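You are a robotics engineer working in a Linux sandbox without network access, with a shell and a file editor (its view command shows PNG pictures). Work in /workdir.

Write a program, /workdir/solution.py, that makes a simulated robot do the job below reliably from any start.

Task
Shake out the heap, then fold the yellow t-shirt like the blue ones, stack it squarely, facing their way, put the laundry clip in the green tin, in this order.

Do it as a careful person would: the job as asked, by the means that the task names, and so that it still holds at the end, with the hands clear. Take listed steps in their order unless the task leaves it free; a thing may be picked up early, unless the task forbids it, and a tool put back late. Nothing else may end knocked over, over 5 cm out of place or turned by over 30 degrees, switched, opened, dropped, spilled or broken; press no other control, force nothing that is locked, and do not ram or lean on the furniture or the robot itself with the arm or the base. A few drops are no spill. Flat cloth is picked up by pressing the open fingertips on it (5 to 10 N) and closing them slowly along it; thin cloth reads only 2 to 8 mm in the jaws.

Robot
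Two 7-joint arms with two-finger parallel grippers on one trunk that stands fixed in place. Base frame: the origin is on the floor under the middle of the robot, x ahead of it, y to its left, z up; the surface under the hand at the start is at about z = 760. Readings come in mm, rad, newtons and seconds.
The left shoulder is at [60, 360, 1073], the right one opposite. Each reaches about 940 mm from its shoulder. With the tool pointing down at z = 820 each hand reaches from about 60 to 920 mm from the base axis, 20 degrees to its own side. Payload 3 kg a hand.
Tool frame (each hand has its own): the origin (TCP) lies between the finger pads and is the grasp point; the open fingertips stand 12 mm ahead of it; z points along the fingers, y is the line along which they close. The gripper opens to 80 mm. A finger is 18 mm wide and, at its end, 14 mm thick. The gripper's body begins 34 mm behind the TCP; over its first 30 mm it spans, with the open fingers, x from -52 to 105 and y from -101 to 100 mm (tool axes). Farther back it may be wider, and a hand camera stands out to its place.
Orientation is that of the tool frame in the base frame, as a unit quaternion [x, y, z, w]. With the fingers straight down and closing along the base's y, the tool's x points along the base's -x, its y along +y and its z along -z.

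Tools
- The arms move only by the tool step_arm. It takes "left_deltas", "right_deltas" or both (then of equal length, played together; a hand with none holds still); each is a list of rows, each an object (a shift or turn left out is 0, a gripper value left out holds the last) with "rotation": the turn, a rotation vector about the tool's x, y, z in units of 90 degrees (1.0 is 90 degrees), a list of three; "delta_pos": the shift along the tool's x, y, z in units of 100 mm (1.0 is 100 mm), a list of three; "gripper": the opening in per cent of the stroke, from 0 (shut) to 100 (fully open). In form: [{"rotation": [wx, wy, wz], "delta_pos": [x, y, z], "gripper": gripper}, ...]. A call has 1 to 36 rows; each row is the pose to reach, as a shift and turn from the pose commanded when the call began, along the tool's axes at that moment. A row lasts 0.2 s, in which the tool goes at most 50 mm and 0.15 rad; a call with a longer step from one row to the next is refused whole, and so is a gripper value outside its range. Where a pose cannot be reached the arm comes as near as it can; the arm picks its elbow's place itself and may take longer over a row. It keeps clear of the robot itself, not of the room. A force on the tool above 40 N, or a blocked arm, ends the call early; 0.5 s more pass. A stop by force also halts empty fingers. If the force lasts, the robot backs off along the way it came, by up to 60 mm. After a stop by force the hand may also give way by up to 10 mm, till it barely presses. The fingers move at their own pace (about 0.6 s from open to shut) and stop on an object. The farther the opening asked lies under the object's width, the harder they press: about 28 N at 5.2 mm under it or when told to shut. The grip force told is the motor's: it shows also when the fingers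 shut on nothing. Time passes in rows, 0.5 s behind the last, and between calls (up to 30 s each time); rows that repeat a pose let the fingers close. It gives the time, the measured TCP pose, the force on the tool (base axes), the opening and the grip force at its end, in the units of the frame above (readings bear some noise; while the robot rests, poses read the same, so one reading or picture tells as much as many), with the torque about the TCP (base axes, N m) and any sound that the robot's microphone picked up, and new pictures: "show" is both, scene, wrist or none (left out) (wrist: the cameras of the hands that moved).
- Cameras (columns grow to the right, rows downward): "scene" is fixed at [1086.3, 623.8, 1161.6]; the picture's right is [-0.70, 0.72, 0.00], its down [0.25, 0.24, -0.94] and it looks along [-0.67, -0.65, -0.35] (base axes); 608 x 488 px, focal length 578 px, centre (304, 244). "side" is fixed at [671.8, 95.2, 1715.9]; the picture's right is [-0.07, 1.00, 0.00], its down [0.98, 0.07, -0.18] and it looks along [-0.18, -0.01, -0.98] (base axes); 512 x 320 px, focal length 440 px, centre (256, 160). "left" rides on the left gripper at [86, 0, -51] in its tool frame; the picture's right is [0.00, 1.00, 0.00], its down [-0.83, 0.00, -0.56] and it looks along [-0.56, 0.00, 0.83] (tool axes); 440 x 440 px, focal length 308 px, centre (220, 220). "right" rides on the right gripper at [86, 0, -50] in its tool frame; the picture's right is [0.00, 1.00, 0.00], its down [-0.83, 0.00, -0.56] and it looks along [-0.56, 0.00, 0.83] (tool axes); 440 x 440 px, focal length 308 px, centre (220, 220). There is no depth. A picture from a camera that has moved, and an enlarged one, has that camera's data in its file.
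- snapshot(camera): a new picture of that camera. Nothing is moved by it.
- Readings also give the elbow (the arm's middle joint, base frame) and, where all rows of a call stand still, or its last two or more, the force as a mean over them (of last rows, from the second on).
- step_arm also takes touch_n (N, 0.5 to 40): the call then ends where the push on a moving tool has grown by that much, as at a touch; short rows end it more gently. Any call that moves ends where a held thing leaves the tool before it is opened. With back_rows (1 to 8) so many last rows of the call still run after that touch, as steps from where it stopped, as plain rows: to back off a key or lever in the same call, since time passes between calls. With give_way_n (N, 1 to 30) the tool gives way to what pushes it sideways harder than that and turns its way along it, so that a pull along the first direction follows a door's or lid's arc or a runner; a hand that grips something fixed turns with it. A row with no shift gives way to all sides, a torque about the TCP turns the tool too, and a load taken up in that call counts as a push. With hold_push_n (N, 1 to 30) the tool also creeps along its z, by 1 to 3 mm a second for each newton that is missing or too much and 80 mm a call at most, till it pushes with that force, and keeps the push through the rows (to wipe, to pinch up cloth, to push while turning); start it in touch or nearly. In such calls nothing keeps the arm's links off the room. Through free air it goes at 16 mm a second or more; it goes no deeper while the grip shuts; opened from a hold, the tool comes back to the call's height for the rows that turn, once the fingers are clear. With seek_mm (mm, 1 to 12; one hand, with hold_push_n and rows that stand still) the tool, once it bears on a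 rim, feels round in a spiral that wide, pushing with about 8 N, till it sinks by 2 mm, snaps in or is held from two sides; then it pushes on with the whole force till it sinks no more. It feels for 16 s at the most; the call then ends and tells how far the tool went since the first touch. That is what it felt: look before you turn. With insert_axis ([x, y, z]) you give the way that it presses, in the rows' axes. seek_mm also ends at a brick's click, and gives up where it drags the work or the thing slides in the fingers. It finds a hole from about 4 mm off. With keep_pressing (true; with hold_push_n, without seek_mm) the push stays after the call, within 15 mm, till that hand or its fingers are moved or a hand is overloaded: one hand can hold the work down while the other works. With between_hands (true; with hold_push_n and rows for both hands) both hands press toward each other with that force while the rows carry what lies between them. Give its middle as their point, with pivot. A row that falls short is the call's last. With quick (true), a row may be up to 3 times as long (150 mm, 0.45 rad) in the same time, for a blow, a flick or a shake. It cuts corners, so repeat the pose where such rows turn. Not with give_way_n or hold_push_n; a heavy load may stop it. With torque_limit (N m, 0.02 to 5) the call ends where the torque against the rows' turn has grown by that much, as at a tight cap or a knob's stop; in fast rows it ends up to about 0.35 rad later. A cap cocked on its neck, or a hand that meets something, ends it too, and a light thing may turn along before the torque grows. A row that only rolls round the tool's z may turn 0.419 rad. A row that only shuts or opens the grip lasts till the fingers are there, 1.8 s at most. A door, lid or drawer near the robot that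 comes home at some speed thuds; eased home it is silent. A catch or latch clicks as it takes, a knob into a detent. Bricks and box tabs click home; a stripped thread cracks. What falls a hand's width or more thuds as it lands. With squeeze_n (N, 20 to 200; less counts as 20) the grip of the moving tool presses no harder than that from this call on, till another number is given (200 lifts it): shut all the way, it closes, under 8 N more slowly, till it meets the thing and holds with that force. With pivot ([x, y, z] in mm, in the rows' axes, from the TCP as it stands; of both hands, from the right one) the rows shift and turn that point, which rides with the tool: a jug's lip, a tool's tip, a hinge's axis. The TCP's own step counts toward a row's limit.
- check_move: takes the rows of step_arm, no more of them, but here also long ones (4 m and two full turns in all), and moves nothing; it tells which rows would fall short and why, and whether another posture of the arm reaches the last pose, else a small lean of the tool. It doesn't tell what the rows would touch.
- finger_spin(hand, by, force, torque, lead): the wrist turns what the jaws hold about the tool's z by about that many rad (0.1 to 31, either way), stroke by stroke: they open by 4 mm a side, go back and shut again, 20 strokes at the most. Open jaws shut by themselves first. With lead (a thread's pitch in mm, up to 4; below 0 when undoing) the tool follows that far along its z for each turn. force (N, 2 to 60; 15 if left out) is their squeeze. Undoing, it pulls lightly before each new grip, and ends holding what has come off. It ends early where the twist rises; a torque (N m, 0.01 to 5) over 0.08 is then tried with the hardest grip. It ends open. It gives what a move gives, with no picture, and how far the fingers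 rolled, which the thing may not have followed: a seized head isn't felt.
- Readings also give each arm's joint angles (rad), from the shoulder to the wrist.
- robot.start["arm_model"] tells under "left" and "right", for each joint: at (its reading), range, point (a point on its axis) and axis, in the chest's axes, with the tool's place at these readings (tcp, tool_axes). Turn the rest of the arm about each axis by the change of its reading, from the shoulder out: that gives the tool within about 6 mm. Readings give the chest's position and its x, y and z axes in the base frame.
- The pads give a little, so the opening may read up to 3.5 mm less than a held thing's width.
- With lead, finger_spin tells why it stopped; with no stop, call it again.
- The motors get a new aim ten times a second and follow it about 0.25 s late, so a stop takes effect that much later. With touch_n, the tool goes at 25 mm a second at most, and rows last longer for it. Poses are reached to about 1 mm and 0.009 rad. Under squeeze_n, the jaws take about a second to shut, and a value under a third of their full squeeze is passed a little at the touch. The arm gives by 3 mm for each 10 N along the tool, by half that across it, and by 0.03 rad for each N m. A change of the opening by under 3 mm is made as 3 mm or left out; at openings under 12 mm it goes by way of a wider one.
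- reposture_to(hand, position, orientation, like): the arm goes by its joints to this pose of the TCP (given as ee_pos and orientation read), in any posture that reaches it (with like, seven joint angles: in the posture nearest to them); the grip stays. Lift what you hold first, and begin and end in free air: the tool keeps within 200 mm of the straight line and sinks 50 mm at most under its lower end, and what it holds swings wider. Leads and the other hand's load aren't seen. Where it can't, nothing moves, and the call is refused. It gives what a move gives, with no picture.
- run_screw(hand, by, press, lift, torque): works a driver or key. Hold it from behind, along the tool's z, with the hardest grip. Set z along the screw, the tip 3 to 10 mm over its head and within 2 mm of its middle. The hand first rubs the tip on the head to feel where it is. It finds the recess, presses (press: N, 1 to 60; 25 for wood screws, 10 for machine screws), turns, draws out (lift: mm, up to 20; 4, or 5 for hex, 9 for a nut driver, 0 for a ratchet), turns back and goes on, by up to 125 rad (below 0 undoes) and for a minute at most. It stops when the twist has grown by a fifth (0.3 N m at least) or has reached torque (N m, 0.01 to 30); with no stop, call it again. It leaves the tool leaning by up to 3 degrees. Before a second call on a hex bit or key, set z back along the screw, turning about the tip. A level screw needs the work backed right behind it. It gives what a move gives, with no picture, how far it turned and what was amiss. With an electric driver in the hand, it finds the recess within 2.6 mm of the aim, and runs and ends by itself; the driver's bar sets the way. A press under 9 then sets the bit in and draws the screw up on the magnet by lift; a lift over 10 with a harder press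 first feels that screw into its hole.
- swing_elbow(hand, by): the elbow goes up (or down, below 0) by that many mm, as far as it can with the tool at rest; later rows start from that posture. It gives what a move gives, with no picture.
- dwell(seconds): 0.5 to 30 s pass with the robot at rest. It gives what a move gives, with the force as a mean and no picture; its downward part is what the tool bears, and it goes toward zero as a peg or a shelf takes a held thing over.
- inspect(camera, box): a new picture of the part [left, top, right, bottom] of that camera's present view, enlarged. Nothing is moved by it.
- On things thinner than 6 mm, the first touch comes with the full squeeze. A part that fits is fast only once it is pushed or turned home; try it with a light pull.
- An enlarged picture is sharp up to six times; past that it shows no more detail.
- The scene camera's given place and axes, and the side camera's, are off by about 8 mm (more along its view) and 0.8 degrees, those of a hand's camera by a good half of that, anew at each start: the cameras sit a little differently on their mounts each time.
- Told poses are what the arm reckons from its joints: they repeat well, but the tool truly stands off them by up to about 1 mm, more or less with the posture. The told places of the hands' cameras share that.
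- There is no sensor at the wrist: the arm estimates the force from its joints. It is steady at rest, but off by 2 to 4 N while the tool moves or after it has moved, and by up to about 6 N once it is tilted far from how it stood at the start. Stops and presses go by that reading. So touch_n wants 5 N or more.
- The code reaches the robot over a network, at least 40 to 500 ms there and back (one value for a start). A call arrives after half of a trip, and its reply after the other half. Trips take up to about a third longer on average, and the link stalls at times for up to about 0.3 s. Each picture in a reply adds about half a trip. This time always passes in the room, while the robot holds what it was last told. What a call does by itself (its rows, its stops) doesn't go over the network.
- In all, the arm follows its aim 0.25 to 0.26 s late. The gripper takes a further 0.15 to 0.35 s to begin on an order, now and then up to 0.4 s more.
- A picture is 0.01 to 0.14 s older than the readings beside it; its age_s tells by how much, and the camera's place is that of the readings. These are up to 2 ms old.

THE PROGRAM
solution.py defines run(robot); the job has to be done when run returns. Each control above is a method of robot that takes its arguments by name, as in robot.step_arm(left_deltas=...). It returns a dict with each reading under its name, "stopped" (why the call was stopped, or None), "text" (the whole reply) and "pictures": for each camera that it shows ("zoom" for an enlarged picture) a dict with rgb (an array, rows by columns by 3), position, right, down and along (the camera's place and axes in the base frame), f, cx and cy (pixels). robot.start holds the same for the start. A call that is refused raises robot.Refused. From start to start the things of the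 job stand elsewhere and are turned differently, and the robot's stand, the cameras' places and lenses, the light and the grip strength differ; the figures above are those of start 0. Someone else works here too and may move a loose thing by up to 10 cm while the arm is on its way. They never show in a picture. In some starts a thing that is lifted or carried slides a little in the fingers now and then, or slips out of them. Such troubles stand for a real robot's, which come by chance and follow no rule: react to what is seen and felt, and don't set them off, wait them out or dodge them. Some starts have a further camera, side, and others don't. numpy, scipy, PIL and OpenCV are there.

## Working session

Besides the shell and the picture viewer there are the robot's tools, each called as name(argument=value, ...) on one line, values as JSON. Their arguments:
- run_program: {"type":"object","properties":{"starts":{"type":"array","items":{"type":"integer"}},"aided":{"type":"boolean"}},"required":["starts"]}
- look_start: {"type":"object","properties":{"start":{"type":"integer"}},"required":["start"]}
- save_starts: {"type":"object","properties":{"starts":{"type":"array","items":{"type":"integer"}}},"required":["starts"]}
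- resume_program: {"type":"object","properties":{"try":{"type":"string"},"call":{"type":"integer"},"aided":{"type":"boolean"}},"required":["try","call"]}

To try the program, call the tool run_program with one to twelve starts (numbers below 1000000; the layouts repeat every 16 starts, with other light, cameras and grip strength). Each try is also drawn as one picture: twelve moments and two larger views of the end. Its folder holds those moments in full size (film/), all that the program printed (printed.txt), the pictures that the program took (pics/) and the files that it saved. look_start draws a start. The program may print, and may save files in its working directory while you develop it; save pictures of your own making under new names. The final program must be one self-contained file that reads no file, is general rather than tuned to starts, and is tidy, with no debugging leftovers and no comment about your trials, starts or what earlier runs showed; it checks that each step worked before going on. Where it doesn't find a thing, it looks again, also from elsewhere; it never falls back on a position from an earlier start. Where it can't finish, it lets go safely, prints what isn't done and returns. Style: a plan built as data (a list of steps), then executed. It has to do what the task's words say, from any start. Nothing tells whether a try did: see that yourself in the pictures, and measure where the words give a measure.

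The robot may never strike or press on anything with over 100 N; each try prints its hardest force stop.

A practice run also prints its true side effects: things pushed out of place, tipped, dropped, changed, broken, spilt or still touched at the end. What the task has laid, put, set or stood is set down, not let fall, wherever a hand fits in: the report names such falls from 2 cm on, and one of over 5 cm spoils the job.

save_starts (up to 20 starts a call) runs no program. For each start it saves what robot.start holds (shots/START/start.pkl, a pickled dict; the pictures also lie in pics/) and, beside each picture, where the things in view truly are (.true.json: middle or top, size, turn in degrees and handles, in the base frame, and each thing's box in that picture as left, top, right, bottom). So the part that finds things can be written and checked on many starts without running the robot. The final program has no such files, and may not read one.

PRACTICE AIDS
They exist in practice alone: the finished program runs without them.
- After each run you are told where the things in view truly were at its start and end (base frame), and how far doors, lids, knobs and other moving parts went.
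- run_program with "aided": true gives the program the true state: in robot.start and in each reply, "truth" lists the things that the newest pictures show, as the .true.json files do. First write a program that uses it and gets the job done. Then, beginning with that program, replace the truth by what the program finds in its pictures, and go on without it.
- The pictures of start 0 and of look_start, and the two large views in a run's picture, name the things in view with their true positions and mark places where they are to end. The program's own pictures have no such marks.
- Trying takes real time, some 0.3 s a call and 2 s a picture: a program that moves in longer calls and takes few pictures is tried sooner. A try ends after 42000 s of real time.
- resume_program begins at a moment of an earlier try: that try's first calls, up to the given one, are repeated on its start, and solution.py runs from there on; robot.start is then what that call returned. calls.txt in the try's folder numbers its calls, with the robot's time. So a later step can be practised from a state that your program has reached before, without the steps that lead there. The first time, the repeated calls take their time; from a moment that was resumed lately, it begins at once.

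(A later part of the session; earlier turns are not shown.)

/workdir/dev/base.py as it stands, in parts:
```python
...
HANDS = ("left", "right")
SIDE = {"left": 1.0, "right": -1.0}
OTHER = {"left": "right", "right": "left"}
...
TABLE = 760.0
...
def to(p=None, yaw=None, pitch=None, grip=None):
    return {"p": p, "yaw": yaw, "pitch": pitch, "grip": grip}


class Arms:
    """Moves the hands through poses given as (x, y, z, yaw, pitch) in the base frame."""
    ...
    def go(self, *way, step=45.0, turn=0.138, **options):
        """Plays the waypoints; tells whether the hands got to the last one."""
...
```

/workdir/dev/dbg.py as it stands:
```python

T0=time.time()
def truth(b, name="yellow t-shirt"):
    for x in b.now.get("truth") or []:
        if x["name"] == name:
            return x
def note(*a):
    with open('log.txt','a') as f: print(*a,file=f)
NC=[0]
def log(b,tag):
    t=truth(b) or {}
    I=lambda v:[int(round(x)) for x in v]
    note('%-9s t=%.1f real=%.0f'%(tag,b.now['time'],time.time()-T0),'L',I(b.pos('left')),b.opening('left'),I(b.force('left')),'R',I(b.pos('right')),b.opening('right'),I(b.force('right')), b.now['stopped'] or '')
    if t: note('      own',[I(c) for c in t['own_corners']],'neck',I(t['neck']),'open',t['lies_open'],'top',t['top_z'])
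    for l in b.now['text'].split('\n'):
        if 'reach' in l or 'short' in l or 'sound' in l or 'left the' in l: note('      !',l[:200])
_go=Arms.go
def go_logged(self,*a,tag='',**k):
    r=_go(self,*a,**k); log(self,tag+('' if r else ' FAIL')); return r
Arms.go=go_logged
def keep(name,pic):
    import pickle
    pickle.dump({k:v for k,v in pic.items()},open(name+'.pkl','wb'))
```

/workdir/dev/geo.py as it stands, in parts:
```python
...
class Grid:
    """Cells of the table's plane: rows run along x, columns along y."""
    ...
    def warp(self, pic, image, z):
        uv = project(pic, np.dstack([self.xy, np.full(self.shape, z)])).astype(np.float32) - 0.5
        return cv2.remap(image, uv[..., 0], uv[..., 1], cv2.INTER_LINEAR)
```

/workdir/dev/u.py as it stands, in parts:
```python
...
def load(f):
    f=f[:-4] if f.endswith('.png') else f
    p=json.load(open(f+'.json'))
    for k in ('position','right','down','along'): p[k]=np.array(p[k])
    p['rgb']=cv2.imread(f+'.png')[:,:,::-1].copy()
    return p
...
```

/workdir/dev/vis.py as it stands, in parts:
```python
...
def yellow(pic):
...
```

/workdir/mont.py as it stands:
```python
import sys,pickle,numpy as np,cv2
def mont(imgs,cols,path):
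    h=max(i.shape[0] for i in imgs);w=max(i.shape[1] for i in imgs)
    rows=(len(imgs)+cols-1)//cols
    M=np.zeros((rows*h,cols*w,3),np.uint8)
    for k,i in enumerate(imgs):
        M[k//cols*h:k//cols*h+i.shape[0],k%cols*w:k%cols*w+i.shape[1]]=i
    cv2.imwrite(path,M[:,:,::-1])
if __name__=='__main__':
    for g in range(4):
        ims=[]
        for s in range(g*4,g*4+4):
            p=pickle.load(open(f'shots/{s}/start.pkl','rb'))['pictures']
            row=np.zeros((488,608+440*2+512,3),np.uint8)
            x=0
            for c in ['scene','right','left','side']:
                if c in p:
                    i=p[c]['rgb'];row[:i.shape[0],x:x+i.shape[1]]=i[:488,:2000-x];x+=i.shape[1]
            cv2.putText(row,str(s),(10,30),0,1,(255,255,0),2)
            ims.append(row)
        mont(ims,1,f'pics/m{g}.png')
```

```bash
cd /workdir && for s in 6 8; do echo == $s; grep -v own runs/010_start$s/log.txt | cut -c1-330; done; cat dev/e4.py
```

```text
== 6
look      t=1.3 real=6 L [759, 192, 1079] 79.9 [0, 1, -3] R [600, -449, 1080] 79.9 [0, -1, -1] 
before [('folded blue', [840, 168, 795], -98.0), ('folded blue', [849, 153, 774], -101.0), ('flat wooden', [846, 164, 764], -99.0)]
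over top  t=3.1 real=14 L [797, 172, 823] 79.9 [1, 0, -1] R [600, -447, 1080] 79.9 [0, 0, 0] 
pressed   t=4.3 real=21 L [796, 172, 814] 79.9 [3, 1, 2] R [600, -447, 1080] 79.9 [0, 0, 0] 
pulled    t=6.3 real=40 L [773, 125, 812] 79.9 [5, -1, 8] R [600, -447, 1080] 79.9 [0, 0, 1] 
top pulled (0,-45),(-25,-45),-8 [('folded blue', [823, 128, 792], -103.0), ('folded blue', [848, 130, 774], -98.0), ('flat wooden', [845, 162, 764], -100.0)]
pushed    t=7.9 real=55 L [795, 170, 811] 79.2 [-3, -3, 8] R [600, -447, 1080] 79.9 [-1, 0, 1] 
top back [('folded blue', [841, 170, 792], -98.0), ('flat wooden', [847, 165, 764], -100.0), ('folded blue', [865, 174, 774], -94.0)]
look      t=10.2 real=69 L [763, 196, 1074] 79.9 [2, 2, -2] R [600, -447, 1080] 79.9 [0, 0, 2] 
after [('folded blue', [841, 170, 795], -98.0), ('folded blue', [864, 174, 774], -94.0), ('flat wooden', [847, 165, 764], -100.0)]
over rim  t=12.2 real=78 L [712, 188, 781] 70.0 [1, 1, 0] R [600, -447, 1080] 79.9 [0, 1, 1] 
pressed   t=13.4 real=89 L [712, 188, 781] 70.0 [1, 2, 7] R [600, -447, 1080] 79.9 [0, 1, 2] 
pulled    t=15.3 real=107 L [689, 142, 781] 70.0 [7, -1, 8] R [600, -447, 1080] 79.9 [0, 1, 2] 
rim pulled (0,-45),(-25,-45),-8 [('folded blue', [818, 121, 795], -102.0), ('flat wooden', [824, 115, 764], -104.0), ('folded blue', [842, 120, 774], -98.0)]
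pushed    t=17.1 real=123 L [711, 189, 781] 70.0 [1, 0, 9] R [600, -447, 1080] 79.9 [-1, 0, 2] 
rim back [('folded blue', [840, 164, 795], -101.0), ('flat wooden', [845, 160, 764], -102.0), ('folded blue', [863, 166, 774], -96.0)]
look      t=18.9 real=131 L [760, 193, 1074] 70.0 [0, 3, -3] R [600, -447, 1080] 79.9 [-1, 1, 1] 
after [('folded blue', [839, 164, 795], -101.0), ('folded blue', [863, 166, 774], -96.0), ('flat wooden', [845, 160, 764], -102.0)]
ready     t=20.9 real=139 L [620, 128, 1046] 36.0 [1, 0, -4] R [620, -372, 1050] 36.3 [0, 1, 1] 
far=left 25 0 24 | left hand would fall short: row 9 (row 9: the arm would meet the other arm; short by 21.0 mm and 0.052 rad; another posture of the arm reaches the last pose) ; right hand would fall short: row 9 (row 9: the arm would meet the other arm; short by 8.0 mm and 0.0 r
far=left 15 0 24 | left hand would fall short: row 9, 10 (row 9: the arm would meet the other arm; short by 21.0 mm and 0.052 rad; another posture of the arm reaches the last pose) ; right hand would fall short: row 9, 10 (row 9: the arm would meet the other arm; short by 31.0 mm 
far=left 35 0 24 | every row is in reach
far=right 25 0 24 | left hand would fall short: row 12, 13, 14, 15, 16, 17 (row 12: the arm would meet the other arm; short by 64.0 mm and 0.0 rad; another posture of the arm reaches the last pose)
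far=right 15 0 24 | left hand would fall short: row 9 (row 9: the arm would meet the other arm; short by 12.0 mm and 0.0 rad; another posture of the arm reaches the last pose) ; right hand would fall short: row 10 (row 10: the arm would meet the other arm; short by 47.0 mm and 0.0 
far=right 35 0 24 | left hand would fall short: row 15, 16 (row 15: the arm would meet the other arm; short by 7.0 mm and 0.105 rad; another posture of the arm reaches the last pose)
side 75 0 15 | every row is in reach
side 65 0 15 | left hand would fall short: row 10 (row 10: the arm would meet the other arm; short by 13.0 mm and 0.0 rad; another posture of the arm reaches the last pose)
side 65 10 15 | every row is in reach
left joints allow a turn about the tool's z of [3.316, -2.443]
right joints allow a turn about the tool's z of [2.793, -2.793]
== 8
look      t=2.3 real=10 L [760, 288, 1081] 80.0 [1, -1, -1] R [600, -351, 1080] 80.0 [0, 0, 0] 
before [('folded blue', [836, 279, 795], -92.0), ('folded blue', [846, 268, 774], -95.0), ('flat wooden', [843, 275, 764], -93.0)]
over top  t=5.3 real=21 L [793, 278, 823] 80.0 [-1, 1, 1] R [600, -351, 1080] 80.0 [0, -1, -1] 
pressed   t=6.9 real=29 L [793, 278, 815] 80.0 [1, 0, 3] R [600, -351, 1080] 80.0 [0, -1, -1] 
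pulled    t=9.1 real=51 L [770, 232, 813] 79.9 [4, -1, 5] R [600, -351, 1080] 80.0 [-1, -1, -1] 
top pulled (0,-45),(-25,-45),-8 [('folded blue', [819, 241, 793], -96.0), ('folded blue', [839, 248, 774], -94.0), ('flat wooden', [843, 273, 764], -94.0)]
pushed    t=11.1 real=69 L [792, 277, 812] 80.0 [-2, -2, 9] R [600, -351, 1080] 80.0 [0, -1, -1] 
top back [('folded blue', [838, 282, 792], -90.0), ('folded blue', [858, 294, 774], -88.0), ('flat wooden', [846, 277, 764], -93.0)]
look      t=13.8 real=87 L [762, 288, 1076] 80.0 [0, 0, 1] R [600, -351, 1080] 80.0 [-1, 0, 0] 
after [('folded blue', [837, 282, 795], -90.0), ('folded blue', [858, 294, 774], -88.0), ('flat wooden', [846, 277, 764], -93.0)]
over rim  t=16.9 real=99 L [707, 283, 784] 70.0 [0, -1, 0] R [600, -351, 1080] 80.0 [-1, -1, -1] 
pressed   t=18.4 real=109 L [707, 283, 781] 69.8 [-3, 0, 7] R [600, -351, 1080] 80.0 [-2, 0, -1] 
pulled    t=20.6 real=130 L [685, 237, 781] 70.0 [6, 0, 7] R [600, -351, 1080] 80.0 [-1, 0, 0] 
rim pulled (0,-45),(-25,-45),-8 [('folded blue', [816, 228, 795], -95.0), ('flat wooden', [824, 222, 764], -97.0), ('folded blue', [835, 235, 774], -92.0)]
pushed    t=22.6 real=146 L [705, 283, 781] 69.8 [2, 0, 9] R [600, -351, 1080] 80.0 [0, 0, 0] 
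rim back [('folded blue', [837, 279, 795], -91.0), ('flat wooden', [845, 274, 764], -94.0), ('folded blue', [858, 289, 774], -89.0)]
look      t=24.5 real=157 L [760, 287, 1073] 70.0 [1, 0, -2] R [600, -351, 1080] 80.0 [1, 0, -1] 
after [('folded blue', [837, 279, 795], -91.0), ('folded blue', [857, 289, 774], -89.0), ('flat wooden', [845, 274, 764], -94.0)]
ready     t=27.3 real=166 L [620, 222, 1046] 36.0 [0, -1, -1] R [620, -278, 1050] 36.0 [0, 0, -1] 
far=left 25 0 24 | every row is in reach
far=left 15 0 24 | left hand would fall short: row 9 (row 9: the arm would meet the other arm; short by 12.0 mm and 0.0 rad; another posture of the arm reaches the last pose) ; right hand would fall short: row 9 (row 9: the arm would meet the other arm; short by 12.0 mm and 0.0 ra
far=left 35 0 24 | every row is in reach
far=right 25 0 24 | left hand would fall short: row 12, 13, 14, 15, 16 (row 12: the arm would meet the other arm; short by 64.0 mm and 0.0 rad; another posture of the arm reaches the last pose)
far=right 15 0 24 | left hand would fall short: row 9 (row 9: the arm would meet the other arm; short by 12.0 mm and 0.0 rad; another posture of the arm reaches the last pose) ; right hand would fall short: row 9, 10 (row 9: the arm would meet the other arm; short by 10.0 mm and 0.
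far=right 35 0 24 | every row is in reach
side 75 0 15 | every row is in reach
side 65 0 15 | every row is in reach
side 65 10 15 | every row is in reach
left joints allow a turn about the tool's z of [3.142, -2.618]
right joints allow a turn about the tool's z of [2.618, -2.967]

EDGE=553.0
class Lost(Exception): pass
def flat(v): return np.array([v[0],v[1],0.])
class Job:
    def __init__(s,robot):
        s.b=Arms(robot); s.robot=robot; s.T={}
        k=int(robot.start['left_ee_pos'][0]*10)+int(robot.start['right_ee_pos'][0]*10)
        s.var=k%2; note('var',s.var)
    def learn(s):
        for t in s.b.now.get('truth') or []:
            if t['name']=='folded blue t-shirt' and t['centre'][2]<790: s.T['low']=t
            else: s.T[t['name']]=t
    def survey(s):
        b=s.b; y0=truth(b)['centre'][1]
        for (r,l) in (((640,y0-330,1120),(660,y0+400,1120)),((640,y0-220,1120),(660,y0+250,1120)),((680,y0-120,1100),(760,y0+300,1100))):
            b.go({'right':to(r,0,0),'left':to(l,0,0)},show='wrist',tag='survey'); s.learn()
        s.grid=G=Grid(480,1080,y0-420,y0+560)
        s.H=np.full(G.shape,TABLE)
        s.T.setdefault('cup of rice',{'centre':[940,y0-133,786],'size':[78,78,52],'yaw':0,'foot_top_z':[760,812]}); s.T['cup of rice']['size']=[78,78,52]
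        s.T.setdefault('shallow wicker basket',{'centre':[690,y0-360,786],'size':[270,220,52],'yaw':-90,'foot_top_z':[760,820]})
        for n,t in s.T.items():
            if 'foot_top_z' in t:
                a=np.radians(t['yaw']); d=G.xy-t['centre'][:2]
                m=(abs(d@[np.cos(a),np.sin(a)])<t['size'][0]/2+5)&(abs(d@[-np.sin(a),np.cos(a)])<t['size'][1]/2+5)
                s.H[m]=np.maximum(s.H[m],t['foot_top_z'][1])
        band=s.H[(G.xy[:,0,0]>600)&(G.xy[:,0,0]<820)].max(0)>780; Y=G.xy[0,:,1]
        s.lo=Y[band&(Y<y0)].max()-5; s.hi=Y[band&(Y>y0)].min()+5; s.mid=(s.lo+s.hi)/2
        note('gap',s.lo,s.hi,list(s.T))
    def free(s,*way,**k): return s.b.go(*way,step=90,turn=.3,quick=True,**k)
    def park(s,h): return to([600,s.mid+SIDE[h]*400,1080],0,0,80)
    def look(s,h,y,z=1080,x=610,other=None,tag='look'):
        b=s.b; w=[]
        low={k:to(flat(b.aim[k])+[0,0,max(b.aim[k][2],900)]) for k in ([h,OTHER[h]] if other else [h])}
        goal={h:to([x,y,z],0,0,80)}
        if other: goal[OTHER[h]]=s.park(OTHER[h])
        s.free(low,goal,show='wrist',tag=tag)
        pic=b.now['pictures'][h]
        return pic,s.grid.warp(pic,yellow(pic)*255,TABLE+5)>127
    def fit(s,h,p,yaw,gap,avoid=None):
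        best=(1e9,0)
        for pitch in (0,-8,8,-15,15,-22,22,-30,-38):
            R=tool_axes(yaw,pitch); q=np.array([p[0],p[1],TABLE+15.])
            P=q+UNDERSIDE@R.T
            bad=max(0,stretch(h,q,R)-REACH)+max(0,(s.grid.at(s.H,P)+4-P[:,2]).max())
            if avoid is not None and bad<20:
                bad+=max(0,15-min(clearance(balls(h,q+[0,0,z],R),avoid) for z in (0,70)))
            c=bad*10+abs(pitch)*.6
            if c<best[0]: best=(c,pitch)
            if bad==0: break
        return best
    def yaws(s,h):
        return np.arange(-100,200,10.)*-SIDE[h]
    def grasp_tip(s,h,mask,tip,gap=36,avoid=None):
        G=s.grid
        D=cv2.distanceTransform(mask.astype(np.uint8),cv2.DIST_L2,3)*G.cell
        D[G.xy[...,0]<EDGE+6]=0
        C=G.xy[(np.linalg.norm(G.xy-tip[:2],axis=2)<70)&(D>0)]
        best=None
        for yaw in s.yaws(h):
            c=tool_axes(yaw)[:2,1]*(gap/2+7)
            ok=np.minimum(G.at(D,C+c),G.at(D,C-c))
            cost=np.linalg.norm(C-tip[:2],axis=1)+6*np.maximum(0,7-ok)
            i=np.argmin(cost); k,pitch=s.fit(h,C[i],yaw,gap,avoid)
            k+=2*cost[i]+abs(yaw+45*SIDE[h])*.12
            if best is None or k<best[0]: best=(k,C[i],yaw,pitch)
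        note('grasp_tip',h,np.round(tip),best)
        return best[1:]
    def grasp_across(s,h,p,close,gap,avoid=None):
        base=np.degrees(np.arctan2(-close[0],close[1])); best=None
        for turn in (-360,-180,0,180,360):
            for dev in (0,8,-8,16,-16,24,-24,32,-32):
                yaw=base+turn+dev
                if not -100<=yaw*-SIDE[h]<=195: continue
                k,pitch=s.fit(h,p,yaw,gap,avoid)
                k+=abs(dev)+abs(yaw+45*SIDE[h])*.05
                if best is None or k<best[0]: best=(k,np.array(p[:2]),yaw,pitch)
        note('grasp_across',h,best)
        return best[1:]
    def pinch(s,grasps,gap,extra=0):
        b=s.b
        at=lambda z:{h:to([g[0][0],g[0][1],z],g[1],g[2],gap) for h,g in grasps.items()}
        if not s.free(at(TABLE+150),at(TABLE+70),tag='over'): raise Lost('blocked')
        if s.var==0:
            b.go({**at(TABLE+21+extra),'step':26},tag='above')
            b.go(*[{h:to(grip=g) for h in grasps} for g in (gap,gap,0)],hold_push_n=7,show='wrist',tag='pinched')
        else:
            z=TABLE+13.5+extra
            b.go({**at(TABLE+25+extra),'step':26},{**at(z),'rows':2},
                 *[{h:to([g[0][0],g[0][1],z-.3*(k%2)],grip=gap*f) for h,g in grasps.items()} for k,f in enumerate((1,.75,.5,.25,0,0))],show='wrist',tag='pinched')
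    def holds(s,*hs):
        for h in hs:
            if s.b.opening(h)<0.8: raise Lost(h+' is empty')
    def shake(s,hs,amp=(0,0,-70),n=2,**k):
        P={h:s.b.aim[h][:3].copy() for h in hs}
        s.b.go(*[{h:to(P[h]+np.array(amp)*k) for h in hs} for k in [1,0]*n+[0]],step=140,turn=.43,quick=True,tag='shaken',**k)
    def corners(s,mask):
        G=s.grid
        m=(mask&(G.xy[...,0]>EDGE)).astype(np.uint8)
        cnt=max(cv2.findContours(m,cv2.RETR_EXTERNAL,cv2.CHAIN_APPROX_NONE)[0],key=len)
        hull=cv2.convexHull(cnt)[:,0]
        fill=cv2.filter2D(mask.astype(np.float32),-1,(lambda k:k/k.sum())(cv2.getStructuringElement(cv2.MORPH_ELLIPSE,(41,41)).astype(np.float32)))
        return G.xy[hull[:,1],hull[:,0]],fill[hull[:,1],hull[:,0]]
    def first(s):
        b=s.b
        h='left' if s.mid>-40 else 'right'; o=OTHER[h]
        _,m1=s.look(o,s.mid+SIDE[o]*130,other=True)
        _,m2=s.look(h,s.mid+SIDE[h]*130,x=720,other=True)
        m=m1&m2
        P,fill=s.corners(m); c=s.grid.xy[m].mean(0)
        far=np.linalg.norm(P-SHOULDER[h][:2],axis=1)
        i=np.argmax(np.linalg.norm(P-c,axis=1)-300*fill-3*np.maximum(0,far-830)-3*np.maximum(0,EDGE+25-P[:,0]))
        s.pinch({h:s.grasp_tip(h,m,P[i],40)},40,2); s.holds(h)
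        return h
    def line(s,h):
        b=s.b; k=SIDE[h]; o=OTHER[h]; y=s.mid
        s.free({h:to(b.aim[h][:3]+[0,0,160])},{h:to([650,y-k*60,1300],-90*k,0)},tag='lifted')
        s.shake([h]); s.holds(h)
        b.go({h:to([665,y-k*130,1280])},{h:to([670,y-k*60,1160])},{h:to([670,y+k*200,990])},tag='line')
        for z in (900,830,None):
            pic,m=s.look(o,y-k*150,1060,620)
            P,fill=s.corners(m); hp=b.pos(h)
            d=np.linalg.norm(P-hp[:2],axis=1)*((P[:,1]-hp[1])*k<0)
            i=np.argmax(d-100*fill)
            if d[i]>250 or z is None: break
            b.go({h:to([670,y+k*(200 if z>850 else 170),z])},tag='lower')
        g=s.grasp_tip(o,m,P[i],36,balls(h,b.pos(h),b.rot(h)))
        s.pinch({o:g},36); s.holds(h,o)
        return o
    def span(s):
        d=s.b.pos('left')-s.b.pos('right')
        return np.linalg.norm(d[:2])+0.6*abs(d[2])
    def hang(s,d,z,dz=None):
        b=s.b; dz=dz or {h:0 for h in HANDS}
        low=min(HANDS,key=lambda h:b.aim[h][2])
        d0=min(d,max(np.linalg.norm((b.pos('left')-b.pos('right'))[:2]),260))
        up={h:to(flat(b.aim[h])+[0,0,max(b.aim[h][2],870)]) for h in HANDS}
        ok=b.go(up,{h:to([640,s.mid+SIDE[h]*d0/2,z-120],-90*SIDE[h],0) for h in HANDS},{h:to([520,s.mid+SIDE[h]*d/2,z+dz[h]]) for h in HANDS},step=70,turn=.3,quick=True,tag='hang')
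        if not ok: raise Lost('blocked')
        s.shake(HANDS,(40,0,-60),show='wrist'); s.holds(*HANDS)
    def trail(s,kept,d):
        b=s.b; h=OTHER[kept]
        Y={k:s.mid+SIDE[k]*d/2 for k in HANDS}
        at=lambda x,z:{k:to([x,Y[k],z]) for k in HANDS}
        b.go({**at(510,960),'step':70},at(690,900),at(830,930),step=55,quick=True,tag='trail')
        b.go({h:to([810,s.mid+SIDE[h]*110,860])},{h:to(grip=50),'rows':1},tag='let go')
        pic,m=s.look(h,s.mid+SIDE[h]*70,1080,600)
        P,fill=s.corners(m); kp=b.pos(kept)
        near=(P[:,0]<P[:,0].min()+70)
        score=-P[:,0]-400*fill+0.35*P[:,1]*SIDE[kept]-1000*~near
        i=np.argmax(score)
        g=s.grasp_tip(h,m,P[i],36,balls(kept,kp,b.rot(kept)))
        s.pinch({h:g},36); s.holds(*HANDS)
        return h
    def own(s):
        s.b.picture('left') if not truth(s.b) else None
        t=truth(s.b); return np.array(t['own_corners']),np.array(t['neck'])
    def faceup(s):
        O,N=s.own(); a=O[1]-O[0]; c=N-(O[0]+O[1])/2
        return a[0]*c[1]-a[1]*c[0]>0
    def lay(s):
        b=s.b
        s.hang(285,1200)
        O,N=s.own()
        sh='left' if N[1]>O[:2,1].mean() else 'right'; hh=OTHER[sh]; k=SIDE[sh]
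        Y={hh:s.mid-k*178,sh:s.mid+k*100}
        at=lambda xh,zh,xs,zs:{hh:to([xh,Y[hh],zh]),sh:to([xs,Y[sh],zs])}
        b.go(at(490,1120,490,1200),at(490,880,490,960),step=70,quick=True,tag='side hang',show='wrist')
        b.go(at(600,830,630,900),at(805,815,860,880),show='both',tag='laid')
        s.holds(*HANDS)
        up=s.faceup(); note('faceup',up,'collar',sh)
        if up:
            b.go(at(815,790,872,830),{h:to(grip=40) for h in HANDS},{**at(815,850,872,880),'step':30},tag='released')
        else:
            b.go(at(840,930,860,1030),at(830,830,830,850),{h:to(grip=40) for h in HANDS},{**at(830,890,830,910),'step':30},tag='released')
        return up,sh
    def overview(s,tag='view'):
        h='left' if s.mid>-40 else 'right'
        return s.look(h,s.mid,1130,620,other=True,tag=tag)
    def flip(s,sh):
        pic,m=s.overview()
        P,fill=s.corners(m); k=SIDE[sh]; hh=OTHER[sh]
        S=P[np.argmax(P@[-1,.45*k]-100*fill)]; H=P[np.argmax(P@[-.7,-k]-100*fill)]
        gs={sh:s.grasp_tip(sh,m,S,36)}
        gs[hh]=s.grasp_tip(hh,m,H,36,balls(sh,np.r_[gs[sh][0],800],tool_axes(*gs[sh][1:])))
        s.pinch(gs,36); s.holds(*HANDS)
    def frame(s):
        O,N=s.own()
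        near=O[np.argmin(O[:2,0])]; hem=(O[0]+O[1])/2
        note('hem width',np.linalg.norm(O[0]-O[1]),'length',np.linalg.norm(hem-N))
        a=unit(flat(hem-N)); v=np.array([-a[1],a[0],0]); v*=np.sign(v[0])
        return flat(N),a,v
    def tuck(s,N,a,v,side,final=None):
        b=s.b; gap=40
        sh='left' if a[1]<0 else 'right'; hh=OTHER[sh]
        P={sh:N+45*a+side*96*v,hh:N+345*a+side*96*v}
        gs={h:s.grasp_across(h,P[h],v,gap) for h in HANDS}
        s.pinch(gs,gap); s.holds(*HANDS)
        w=side*v
        if final is None:
            Q=P; hs={sh:140,hh:110}; inw={sh:125,hh:100}
        else:
            k=SIDE[sh]; Q={sh:np.array([final,s.mid+k*150,0]),hh:np.array([final,s.mid-k*150,0])}
            w=np.array([side,0,0.]); hs={sh:175,hh:160}; inw={sh:165,hh:160}
        Z=np.array([0,0,1.]); T=TABLE+12
        yaw={h:np.round((gs[h][1]-90)/180)*180+90 if final else gs[h][1] for h in HANDS}
        b.go({h:to(P[h]-side*v*8+Z*(T+35)) for h in HANDS},{h:to(Q[h]-w*inw[h]+Z*(T+hs[h]),yaw[h],0) for h in HANDS},{'rows':1},step=35,show='both',tag='apex')
        s.holds(*HANDS)
        b.go({h:to(Q[h]-w*70+Z*(T+38)) for h in HANDS},{h:to(Q[h]-w*12+Z*(T+18),None,gs[h][2] if final is None else 0) for h in HANDS},{h:to(Q[h]-w*10+Z*(T+9)) for h in HANDS},step=25,show='wrist',tag='tucked')
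        b.go({h:to(grip=30) for h in HANDS},{**{h:to(Q[h]+Z*(T+70)) for h in HANDS},'step':20},tag='released')
    def stack(s):
        b=s.b; h='left'
        N,a,v=s.frame()
        s.look(h,s.hi+90,1100,760,other=True,tag='pile'); s.learn()
        t=s.T['folded blue t-shirt']; ang=np.radians(t['yaw']+90); e=np.array([np.cos(ang),np.sin(ang),0]); c=flat(t['centre']); top=t['foot_top_z'][1]
        gap=60
        g=s.grasp_across(h,N+222*a,a,gap)
        turn=np.degrees(np.arctan2(e[1],e[0])-np.arctan2(-a[1],-a[0])); turn=(turn+180)%360-180
        if not -195<g[1]+turn<100: g=(g[0],g[1]-180*np.sign(g[1]+turn+45),-g[2])
        s.pinch({h:g},gap,2); s.holds(h)
        Z=np.array([0,0,1.]); p=flat(g[0])
        b.go({h:to(p+Z*900,None,0)},step=20,show='both',tag='half up')
        b.go({h:to(p+Z*1050)},step=25,show='both',tag='up')
        s.free({'right':to([p[0]-150,p[1]-330,900],65,60)},show='wrist',tag='watch')
        far=c+e*115
        while stretch(h,far+Z*1040,leaned(h,far+Z*1040,tool_axes(g[1]+turn)))>REACH+1: far=far-e*5
        b.go({h:to(far+Z*1050,g[1]+turn)},step=30,show='both',tag='over pile')
        b.go({h:to(far+Z*(top+205))},{h:to(c-e*75+Z*(top+50))},{h:to(c-e*100+Z*(top+28))},step=22,show='both',tag='on pile')
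        b.go({h:to(grip=40)},{h:to(c-e*115+Z*(top+90)),'step':20},tag='released')
        s.look(h,c[1],1100,760,tag='result'); b.picture('scene'); note(truth(b)); note(truth(b,'folded blue t-shirt'))
    def dump(s):
        b=s.b
        hs=[h for h in HANDS if 0.8<b.opening(h)<25]
        s.free({h:to(flat(b.aim[h])+[0,0,max(b.aim[h][2],900)]) for h in HANDS})
        if len(hs)==2:
            s.free({h:to([680,s.mid+SIDE[h]*130,1000],-90*SIDE[h],0) for h in HANDS}); b.go({'right':to(grip=80)}); hs=['left']
        s.free({h:s.park(h) for h in HANDS if h not in hs})
        for h in hs:
            s.free({h:to([680,s.mid,1280],-90*SIDE[h],0)})
            b.go({h:to([700,s.mid-SIDE[h]*80,1150])},{h:to([700,s.mid+SIDE[h]*90,850])},{h:to(grip=60)},tag='dumped')
def run(robot):
    s=Job(robot); b=s.b
    s.survey()
    while b.now['time']<120:
        try:
            kept=s.line(s.first())
            for k in range(3):
                d=s.span(); note('span',d)
                if k and d<375: break
                d=min(d,450)
                s.hang(d,1170); kept=s.trail(kept,d)
            up,sh=s.lay()
            if not up:
                s.flip(sh); up,sh=s.lay()
            s.overview('flat')
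            if not up or truth(b)['lies_open']<0.55: raise Lost('not flat')
            s.tuck(*s.frame(),-1,final=600)
            s.overview('tuck1')
            N,a,v=s.frame()
            a=np.array([0,np.sign(a[1]),0]); N[0]=696
            s.tuck(N,a,np.array([1.,0,0]),1)
            s.overview('tuck2')
            s.stack()
            return
        except Lost as e:
            note('LOST',e); s.dump()
```

```bash
cd /workdir && cat dev/u.py dev/t5.py show.py mk.sh | head -120; ls shots | head -30; ls shots/4 shots/4/pics; python3 - <<'E'
import json,glob,numpy as np
for s in range(16):
    T={}
    for f in glob.glob(f'shots/{s}/pics/*.true.json'):
        d=json.load(open(f))
        for t in (d if isinstance(d,list) else d.get('things',d)):
            n=t['name']
            if n=='folded blue t-shirt' and t['centre'][2]<790: n='low'
            T[n]=t
    f=lambda n:([int(v) for v in T[n]['centre'][:2]],int(T[n].get('yaw',0))) if n in T else None
    print(s,[ (n[:6],f(n)) for n in sorted(T)])
E
```

```text
import json,glob,pickle,cv2,numpy as np,sys
sys.path.insert(0,'/workdir')
from mont import mont
def load(f):
    f=f[:-4] if f.endswith('.png') else f
    p=json.load(open(f+'.json'))
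    for k in ('position','right','down','along'): p[k]=np.array(p[k])
    p['rgb']=cv2.imread(f+'.png')[:,:,::-1].copy()
    return p
def start(s): return pickle.load(open(f'/workdir/shots/{s}/start.pkl','rb'))
def things(s):
    T={}
    for f in glob.glob(f'/workdir/shots/{s}/pics/*.true.json'):
        for t in json.load(open(f))['things']: T[t['name']]=t
    return T
def proj(p,P):
    d=np.asarray(P,float)-p['position']; z=d@p['along']
    return np.stack([p['cx']+p['f']*(d@p['right'])/z,p['cy']+p['f']*(d@p['down'])/z],-1)
def ortho(p,x0,x1,y0,y1,z=760,res=1.0):
    X,Y=np.meshgrid(np.arange(x1,x0,-res),np.arange(y1,y0,-res),indexing='ij')
    uv=proj(p,np.stack([X,Y,np.full_like(X,z)],-1)).astype(np.float32)
    return cv2.remap(p['rgb'],uv[...,0]-.5,uv[...,1]-.5,cv2.INTER_CUBIC)
from u import *
from t3 import parse
import os
def pics(run):
    out=[]
    for f in sorted(glob.glob(run+'/pics/*.json')):
        if 'true' in f: continue
        out.append((f[:-5],json.load(open(f))))
    return out
def views(run,tags):
    P=parse(run); F=pics(run); k=0; out=[]
    for d in P:
        if d['tag'] not in ('look','view','flat','tuck1','tuck2','pile','result'): continue
        for j in range(k,len(F)):
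            f,p=F[j]
            if not f.endswith('t'): continue
            h='L' if 'left' in f else 'R'
            if np.linalg.norm(np.array(p['position'])-d[h]-[-86,0,51])<6 and d[h][2]>1050 and abs(d[h][1]-np.mean([c[1] for c in d['own']]))<260:
                k=j+1
                if d['tag'] in tags: out.append((f,d))
                break
    return out
def draw(f,d,label):
    p=load(f); im=np.clip(p['rgb']*1.3,0,255).astype(np.uint8)
    for n,c in zip(('H1','H2','S1','S2','N'),d['own']+[d['neck']]):
        u,v=proj(p,c).astype(int); cv2.circle(im,(u,v),3,(0,255,255),-1); cv2.putText(im,n,(u+3,v),0,.45,(255,255,255))
    cv2.putText(im,label,(5,295),0,.6,(255,0,0),2); return im[:300]
if __name__=='__main__':
    ims=[]
    for s in range(12):
        for f,d in views(f'/workdir/runs/{sys.argv[1]}_start{s}',sys.argv[2:]): ims.append(draw(f,d,f'{s} {d["tag"]} {d["t"]:.0f}'))
    print(len(ims)); mont(ims,4,'/workdir/pics/a.png')
import sys,cv2,numpy as np,glob,os
# usage: show.py out cols size files...
out,cols,size=sys.argv[1],int(sys.argv[2]),int(sys.argv[3])
fs=sys.argv[4:]
ims=[]
for f in fs:
    i=cv2.imread(f); s=size/max(i.shape[:2]); i=cv2.resize(i,None,fx=s,fy=s,interpolation=cv2.INTER_AREA if s<1 else cv2.INTER_CUBIC)
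    cv2.putText(i,os.path.basename(f)[:-4],(3,14),0,0.45,(0,255,255),1); ims.append(i)
h=max(i.shape[0] for i in ims);w=max(i.shape[1] for i in ims)
M=np.zeros(((len(ims)+cols-1)//cols*h,cols*w,3),np.uint8)
for k,i in enumerate(ims): M[k//cols*h:k//cols*h+i.shape[0],k%cols*w:k%cols*w+i.shape[1]]=i
cv2.imwrite('pics/'+out+'.png',M)
#!/bin/bash
cd /workdir/dev; cat "$@" > /workdir/solution.py; python3 -m py_compile /workdir/solution.py && echo built
0
1
10
11
12
13
14
15
2
3
4
5
6
7
8
9
shots/4:
pics
start.pkl

shots/4/pics:
000_left.json
000_left.png
000_left.true.json
000_right.json
000_right.png
000_right.true.json
000_scene.json
000_scene.png
000_scene.true.json
000_side.json
000_side.png
000_side.true.jsonTraceback (most recent call last):
  File "<stdin>", line 11, in <module>
  File "<stdin>", line 10, in <lambda>
KeyError: 'centre'
```

```bash
cd /workdir && python3 - <<'E'
import json,glob,numpy as np
for s in range(16):
    T={}
    for f in glob.glob(f'shots/{s}/pics/*.true.json'):
        for t in json.load(open(f))['things']:
            n=t['name']
            if 'centre' not in t: continue
            if n=='folded blue t-shirt' and t['centre'][2]<790: n='low'
            T[n]=t
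    f=lambda n:(*[int(v) for v in T[n]['centre'][:2]],int(T[n].get('yaw',0)))
    print(s,'side' if glob.glob(f'shots/{s}/pics/*side.png') else '    ',' '.join(f"{n.split()[-1][:6]}{f(n)}".replace(' ','') for n in sorted(T) if n!='low' and 'press' not in n))
print(json.load(open('shots/4/pics/000_scene.true.json'))['things'])
E
```

```text
0 side tin(616,305,-84) clip(623,158,70) t-shir(707,-97,0)
1 side rice(940,-30,0) t-shir(823,384,-87) tin(623,522,-101) clip(634,349,124) bowl(910,-180,0) basket(684,-263,-92) walnut(934,-180,90) t-shir(707,103,0)
2 side tin(632,501,-82) clip(600,375,159) t-shir(703,97,0)
3 side tin(644,549,-97) clip(633,417,-175) t-shir(703,97,0)
4 side tin(625,527,-99) clip(599,377,18) basket(681,-227,-90) t-shir(703,147,0)
5 side rice(940,-30,0) tin(630,549,-109) clip(636,346,55) basket(684,-293,-91) walnut(898,-201,-30) t-shir(707,103,0)
6 side rice(940,-230,0) tray(846,164,-99) t-shir(840,168,-98) tin(626,349,-83) clip(628,133,81) bowl(910,-380,0) basket(691,-488,-90) walnut(934,-380,90) t-shir(707,-97,0)
7 side tin(640,515,-86) clip(608,394,-72) t-shir(703,97,0)
8 side t-shir(836,279,-92) tin(620,398,-93) clip(635,252,-72) basket(686,-345,-91) t-shir(703,-3,0)
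9 side rice(940,-230,0) tin(621,321,-96) clip(600,187,-81) bowl(910,-380,0) basket(694,-465,-87) walnut(934,-380,90) t-shir(703,-103,0)
10 side tin(630,487,-84) clip(642,338,-153) t-shir(707,103,0)
11 side tin(636,411,-86) clip(649,250,-60) basket(700,-382,-90) t-shir(703,-3,0)
12 side tin(629,415,-94) clip(620,243,95) t-shir(707,3,0)
13 side tin(619,523,-82) clip(641,361,75) t-shir(703,97,0)
14 side rice(940,-130,0) tin(619,437,-88) clip(624,270,92) basket(694,-363,-86) walnut(898,-259,-150) t-shir(703,-3,0)
15 side rice(940,-230,0) tin(671,296,-100) clip(600,171,-88) bowl(910,-380,0) basket(682,-474,-92) walnut(934,-380,90) t-shir(707,-97,0)
[{'name': 'yellow t-shirt', 'centre': [703.0, 147.0, 793.0], 'corners': [[726.0, 244.0, 763.0], [604.0, 190.0, 761.0], [677.0, 50.0, 771.0], [799.0, 87.0, 762.0]], 'top_z': 884.0, 'own_corners': [[765.0, 147.0, 762.0], [710.0, 140.0, 761.0], [671.0, 241.0, 761.0], [746.0, 75.0, 761.0]], 'lies_open': 0.2, 'neck': [614.0, 167.0, 762.0], 'box': [271, 322, 387, 449]}, {'name': 'laundry clip', 'centre': [599.0, 377.0, 768.0], 'size': [80.0, 23.0, 16.0], 'yaw': 18.0, 'tilt': 0, 'foot_top_z': [760.0, 776.0], 'box': [353, 329, 378, 343]}, {'name': 'tee tin', 'top': [625.0, 527.0, 764.0], 'size': [112.0, 72.0], 'yaw': -99.0}, {'name': 'green tin', 'centre': [625.0, 527.0, 775.0], 'size': [120.0, 80.0, 30.0], 'yaw': -99.0, 'tilt': 0, 'foot_top_z': [760.0, 790.0], 'box': [377, 293, 441, 329]}, {'name': 'shallow wicker basket', 'centre': [681.0, -227.0, 790.0], 'size': [270.0, 220.0, 60.0], 'yaw': -90.0, 'tilt': 0, 'foot_top_z': [760.0, 820.0], 'box': [0, 413, 262, 488]}]
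```

View /workdir/start0/pics/000_side.png

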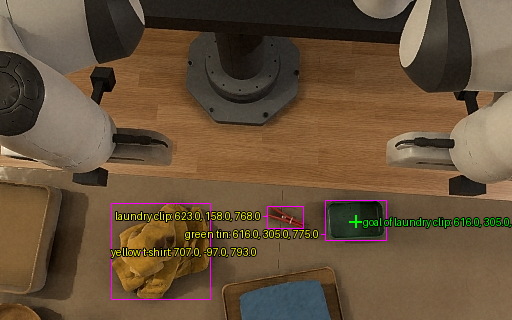

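View /workdir/start0/pics/000_scene.png

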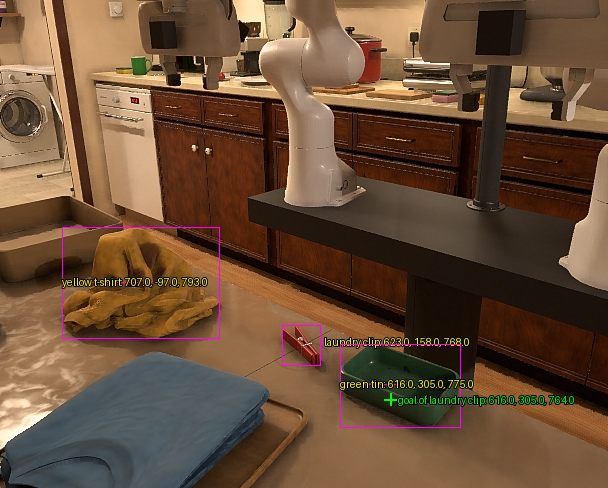

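```bash
cd /workdir && cat dev/fake.py; cat > dev/e7.py <<'E'

Z=np.array([0,0,1.]); X=np.array([1.,0,0]); Y=np.array([0,1.,0])
def flat(v): return np.array([v[0],v[1],0.])
def run(robot):
    b=Arms(robot); T={}
    G=Grid(480,1080,-400,700)
    free=lambda *w,**k: b.go(*w,step=90,turn=.3,quick=True,**k)
    def own():
        t=truth(b); return np.array(t['own_corners']),np.array(t['neck'])
    def learn():
        for t in b.now.get('truth') or []:
            T['low' if t['name']=='folded blue t-shirt' and t['centre'][2]<790 else t['name']]=t
    def check(tag,*way):
        rows=b.rows(way,100,.35)[:36]; D={}
        for h in rows[0]:
            p0,R0=b.told[h]
            D[h+'_deltas']=[{'delta_pos':(R0.T@(r[h][0]-p0)/100).tolist(),'rotation':(Rot.from_matrix(R0.T@r[h][1]).as_rotvec()/(np.pi/2)).tolist()} for r in rows]
        try: r=robot.check_move(**D)['text']
        except robot.Refused as x: r='refused %s'%x
        note('CHECK',tag,len(rows),r[:220]); return r.startswith('every')
    def close(hs,gap):
        b.go(*[{h:to(grip=g) for h in hs} for g in (gap,gap,0)],hold_push_n=7,show='both',tag='pinched')
    def pinch(P,gap,extra=0):
        at=lambda z:{h:to([g[0],g[1],z],g[2],g[3],gap) for h,g in P.items()}
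        free(at(TABLE+150),{**at(TABLE+70),'step':45},{**at(TABLE+21+extra),'step':25},tag='over')
        close(P,gap)
    def view(tag,y=120,z=770,x=640):
        free({h:to(flat(b.aim[h])+Z*max(b.aim[h][2],900)) for h in HANDS},{'left':to([x,y,1080],0,0,80),'right':to([600,-280,1080],0,0,80)},show='both',tag=tag)
        learn(); pic=b.now['pictures']['left']
        return G.xy[G.warp(pic,yellow(pic)*255,z)>127]
    rim=-117
    pinch({'left':(606,267,-90,0),'right':(600,-78,90,-15)},36)
    d=344; yh=rim+58
    at=lambda x,z,p=None:{'left':to([x,yh+d,z]),'right':to([x,yh,z],None,p)}
    b.go(at(600,830),at(600,980),at(490,1130),at(520,1070),at(490,1130),{'rows':1},step=80,turn=.3,quick=True,tag='hang')
    b.go({**at(490,880),'step':80},at(600,820),at(760,850),{**at(860,910),'step':35},step=50,quick=True,show='both',tag='dragged')
    b.go(at(800,945),at(755,940),step=30,show='both',tag='apex')
    b.go(at(590,795),{**at(574,782),'step':12},step=30,show='both',tag='laid')
    b.go({h:to(grip=24) for h in HANDS},{**at(564,800),'step':12},at(564,850),tag='released')
    M=view('strip')
    O,N=own(); k=np.sign(N[1]-O[:2,1].mean()); yf=N[1]-k*222
    xs=M[abs(M[:,1]-yf)<15,0]; x0,x1=xs.min(),xs.max(); note('strip',x0,x1,M[:,1].min(),M[:,1].max(),'fold',yf)
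    near='left' if k>0 else 'right'; far=OTHER[near]
    xc=(x0+x1)/2; half=(x1-x0)/2-13
    def pair(x,y,z,t,pn,pf,spread=0,grip=None):
        a=np.radians(t)*SIDE[far]; u=np.array([np.cos(a),np.sin(a),0])*half; c=np.array([x,y,z])
        return {near:to(c-u+Y*SIDE[near]*spread,t*SIDE[far],pn,grip),far:to(c+u+Y*SIDE[far]*spread,(t-180)*SIDE[far],pf,grip)}
    free({h:to([620,yf+SIDE[h]*250,1000],-45*SIDE[h],0,36) for h in HANDS},tag='ready')
    yp=rim+36+half
    for pn,pf in ((25,5),(30,5),(35,5),(35,0),(40,5),(45,5)):
        down=[pair(xc,yf,900,0,pn,pf,150),pair(xc,yf,830,0,pn,pf),pair(xc,yf,788,0,pn,pf)]
        if check(f'down {pn} {pf}',*down,pair(xc,yf,775,0,pn,pf),pair(xc,yf,1030,0,pn,pf)): break
    free(down[0],{**down[1],'step':45},{**down[2],'step':25},tag='over')
    close(HANDS,36)
    b.go(pair(xc,yf,800,0,pn,pf),pair(xc,yf,1035,0,pn,pf),step=35,show='both',tag='up')
    E={'left':15,'right':-13}
    for path in ((xc,yf),(xc-60,yf),(xc-60,yp)):
        turn=[pair(*path,1035,0,pn,pf)]+[pair(path[0],path[1]+(yp-path[1])*t/90,1035,t,pn+(E[near]-pn)*t/90,pf+(E[far]-pf)*t/90) for t in (20,40,60,75,90)]
        if check(f'turn {path}',*turn): break
    b.go(*turn,step=30,show='both',tag='turned')
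    S=lambda x,z,g=None:pair(x,yp,z,90,E[near],E[far],0,g)
    b.go(S(815,1030),S(810,1000),{'rows':1},step=30,show='both',tag='touch')
    b.go(S(600,805),{**S(578,786),'step':12},step=30,show='both',tag='packet laid')
    b.go(S(578,786,24),{**S(568,800),'step':12},S(568,860),tag='released')
    free({h:to([570,yp+SIDE[h]*220,950],-45*SIDE[h],0) for h in HANDS})
    M=view('packet',yp+60,780)
    x0=np.percentile(M[:,0],.3); ys=M[M[:,0]<x0+45,1]; y0,y1=np.percentile(ys,[.5,99.5]); note('packet',x0,M[:,0].max(),y0,y1,M[:,1].min(),M[:,1].max())
    view('pile',400,x=720)
    c=T['laundry clip']; tin=T['green tin']; note(c,tin)
    yaw=(c['yaw']+90+30)%180-90-30; p=flat(c['centre'])
    free({'left':to(p+Z*900,yaw,0,55)},{'left':to(p+Z*810),'step':45},{'left':to(p+Z*775),'step':18},tag='over clip')
    b.go({'left':to(grip=0)},squeeze_n=20,tag='clip')
    q=flat(tin['centre'])+Y*150
    free({'left':to(p+Z*880),'step':45},{'left':to(q+Z*880,0)},{'left':to(q+Z*810),'step':45},{'left':to(q+Z*777),'step':15},tag='clip down')
    b.go({'left':to(grip=55)},{'left':to(q+Z*880)},squeeze_n=200,tag='clip aside')
    def state(tag):
        learn(); note(tag,[(n[:11],[int(v) for v in T[n]['centre']],T[n]['yaw']) for n in ('folded blue t-shirt','low','flat wooden tray','green tin')])
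    def slide(goal,gyaw,via,pitch):
        t=T['flat wooden tray']; c=flat(t['centre']); yaw=t['yaw']+90
        e=lambda a:np.array([np.cos(np.radians(a)),np.sin(np.radians(a)),0])
        r=135+12*np.sin(np.radians(pitch)); p=c-e(yaw)*r
        free({'left':to(p+Z*900,yaw,pitch,70)},{'left':to(p+Z*825),'step':40},{'left':to(p+Z*790),'step':15},show='both',tag='over rim')
        b.go({'left':to(),'rows':3},hold_push_n=9,tag='pressed')
        z=b.aim['left'][2]
        b.go({'left':to(flat(via)-e(yaw)*r+Z*z)},{'left':to(flat(goal)-e(gyaw)*r+Z*z,gyaw)},step=15,hold_push_n=9,show='both',tag='slid'); state('slid')
        free({'left':to(b.aim['left'][:3]+Z*80-X*10),'step':30},{'left':to([max(640,goal[0]-70),goal[1],1080],0,0)},show='both',tag='look'); state('after')
    state('before'); home=dict(T['flat wooden tray']); hc=flat(home['centre'])
    goal=np.array([690,(y0+y1)/2+275,0.])
    slide(goal,0,[hc[0],hc[1]-120],6)
    E={'left':12,'right':-13}; near,far='left','right'; half=(y1-y0)/2-16; yp=(y0+y1)/2
    S=lambda x,z,g=None:pair(x,yp,z,90,E[near],E[far],0,g)
    free({h:to([590,yp+SIDE[h]*220,980],-90*SIDE[h],0,32) for h in HANDS},S(x0+22,900),{**S(x0+22,835),'step':45},{**S(x0+22,797),'step':20},tag='over')
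    close(HANDS,32)
    b.go(S(x0+30,820),S(x0+90,930),S(x0+190,1020),S(x0+170,1075),step=30,show='both',tag='up')
    t=T['folded blue t-shirt']; c=flat(t['centre']); a=t['yaw']+90; e=np.array([np.cos(np.radians(a)),np.sin(np.radians(a)),0]); top=806
    def P(s,z,g=None):
        q=c+e*s; n=np.array([-e[1],e[0],0])
        return {h:to(q+n*SIDE[h]*half+Z*z,a-90*SIDE[h],{'left':8,'right':0}[h],g) for h in HANDS}
    way=[P(0,1075),P(108,1070),P(108,top+225)]
    check('pile',*way,P(-105,top+35))
    b.go(*way,{'rows':1},step=30,show='both',tag='touch')
    b.go(P(-85,top+50),{**P(-108,top+30),'step':12},step=25,show='both',tag='on pile')
    b.go(P(-108,top+30,24),{**P(-118,top+45),'step':12},P(-118,top+100),tag='released')
    free({h:to([570,c[1]+SIDE[h]*200,980],-45*SIDE[h],0) for h in HANDS})
    view('result',c[1],820); state('stacked')
    slide(hc,home['yaw']+90,[hc[0],hc[1]-120],15)
    note(truth(b))
E
./mk.sh base.py vis.py geo.py dbg.py e7.py
```

```text
# kinematic dry run: checks row limits and reach, with pictures taken from a saved start
import sys,numpy as np,pickle,json,glob,os
from scipy.spatial.transform import Rotation as Rot
from u import *
class Fake:
    class Refused(Exception): pass
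    def __init__(s,n):
        s.start=start(n); s.start['truth']=list(things(n).values()); s.st=dict(s.start); s.calls=0; s.n=n; s.k=1 if n%2 else -1
    def step_arm(s,left_deltas=None,right_deltas=None,quick=False,show='none',**k):
        s.calls+=1
        st=dict(s.st); n=0
        if left_deltas and right_deltas: assert len(left_deltas)==len(right_deltas)
        for h,D in (('left',left_deltas),('right',right_deltas)):
            if not D: continue
            assert 1<=len(D)<=36; n=len(D)
            p0=np.array(st[h+'_ee_pos']);R0=Rot.from_quat(st[h+'_orientation']); lp,lr=np.zeros(3),Rot.identity()
            for r in D:
                p=np.array(r['delta_pos'])*100;R=Rot.from_rotvec(np.array(r['rotation'])*np.pi/2)
                assert np.linalg.norm(p-lp)<=(150 if quick else 50),(p,lp); assert (lr.inv()*R).magnitude()<=(.45 if quick else .15)
                lp,lr=p,R
                if G['stretch'](h,p0+R0.apply(p),(R0*R).as_matrix())>716: print('far',s.calls,h,(p0+R0.apply(p)).round())
                if 'gripper' in r: st[h+'_opening']=max(5,r['gripper']*.8)
            st[h+'_ee_pos']=list(p0+R0.apply(lp)); st[h+'_orientation']=list((R0*lr).as_quat())
        st['time']+=n*.2+.7; s.st=st; s.render(); return st
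    def render(s):
        st=s.st; st['pictures']=dict(st['pictures']); y0=things(s.n)['yellow t-shirt']['centre'][1]
        half=[(0,0),(-12,59),(40,145),(115,250),(191,194),(178,150),(400,145)]
        pts=half+[(a,-v) for a,v in half[::-1]]
        k=s.k; P=np.array([[max(700+v,555),y0-25+k*(195-a),764] for a,v in pts])
        for h in ('left','right'):
            R=Rot.from_quat(st[h+'_orientation']).as_matrix(); p=np.array(st[h+'_ee_pos'])
            pic={'position':p+R@[86,0,-51],'right':R[:,1],'down':R@[-.826,0,-.564],'along':R@[-.564,0,.826],'f':308.5,'cx':220.,'cy':220.}
            im=np.full((440,440,3),(110,90,65),np.uint8)
            if p[2]>950: cv2.fillPoly(im,[proj(pic,P).clip(-3000,3000).astype(np.int32)],(150,105,33))
            pic['rgb']=im; st['pictures'][h]=pic
        O=[[555,y0-25-k*205,762],[845,y0-25-k*205,762]][::k]
        st['truth']=[t for t in s.start['truth'] if t['name'] not in('yellow t-shirt','folded blue t-shirt')]+[{'name':'yellow t-shirt','centre':[700,y0,770],'own_corners':O+O,'neck':[700,y0-25+k*195,762],'lies_open':.9,'top_z':780},{'name': 'folded blue t-shirt', 'centre': [850.0, y0+280, 795.0], 'size': [189.0, 229.0, 21.0], 'yaw': -87.0, 'tilt': 0, 'foot_top_z': [785.0, 806.0]}]
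    def snapshot(s,camera): return s.st
    def __getattr__(s,n): return lambda **k: s.st
if __name__=='__main__':
    os.makedirs('/tmp/fk',exist_ok=True); os.chdir('/tmp/fk')
    if os.path.exists('log.txt'): os.remove('log.txt')
    G={}; exec(open('/workdir/solution.py').read(),G)
    for n in map(int,sys.argv[1:]):
        f=Fake(n); G['run'](f); print(n,'calls',f.calls,'time',f.st['time'])
built
```

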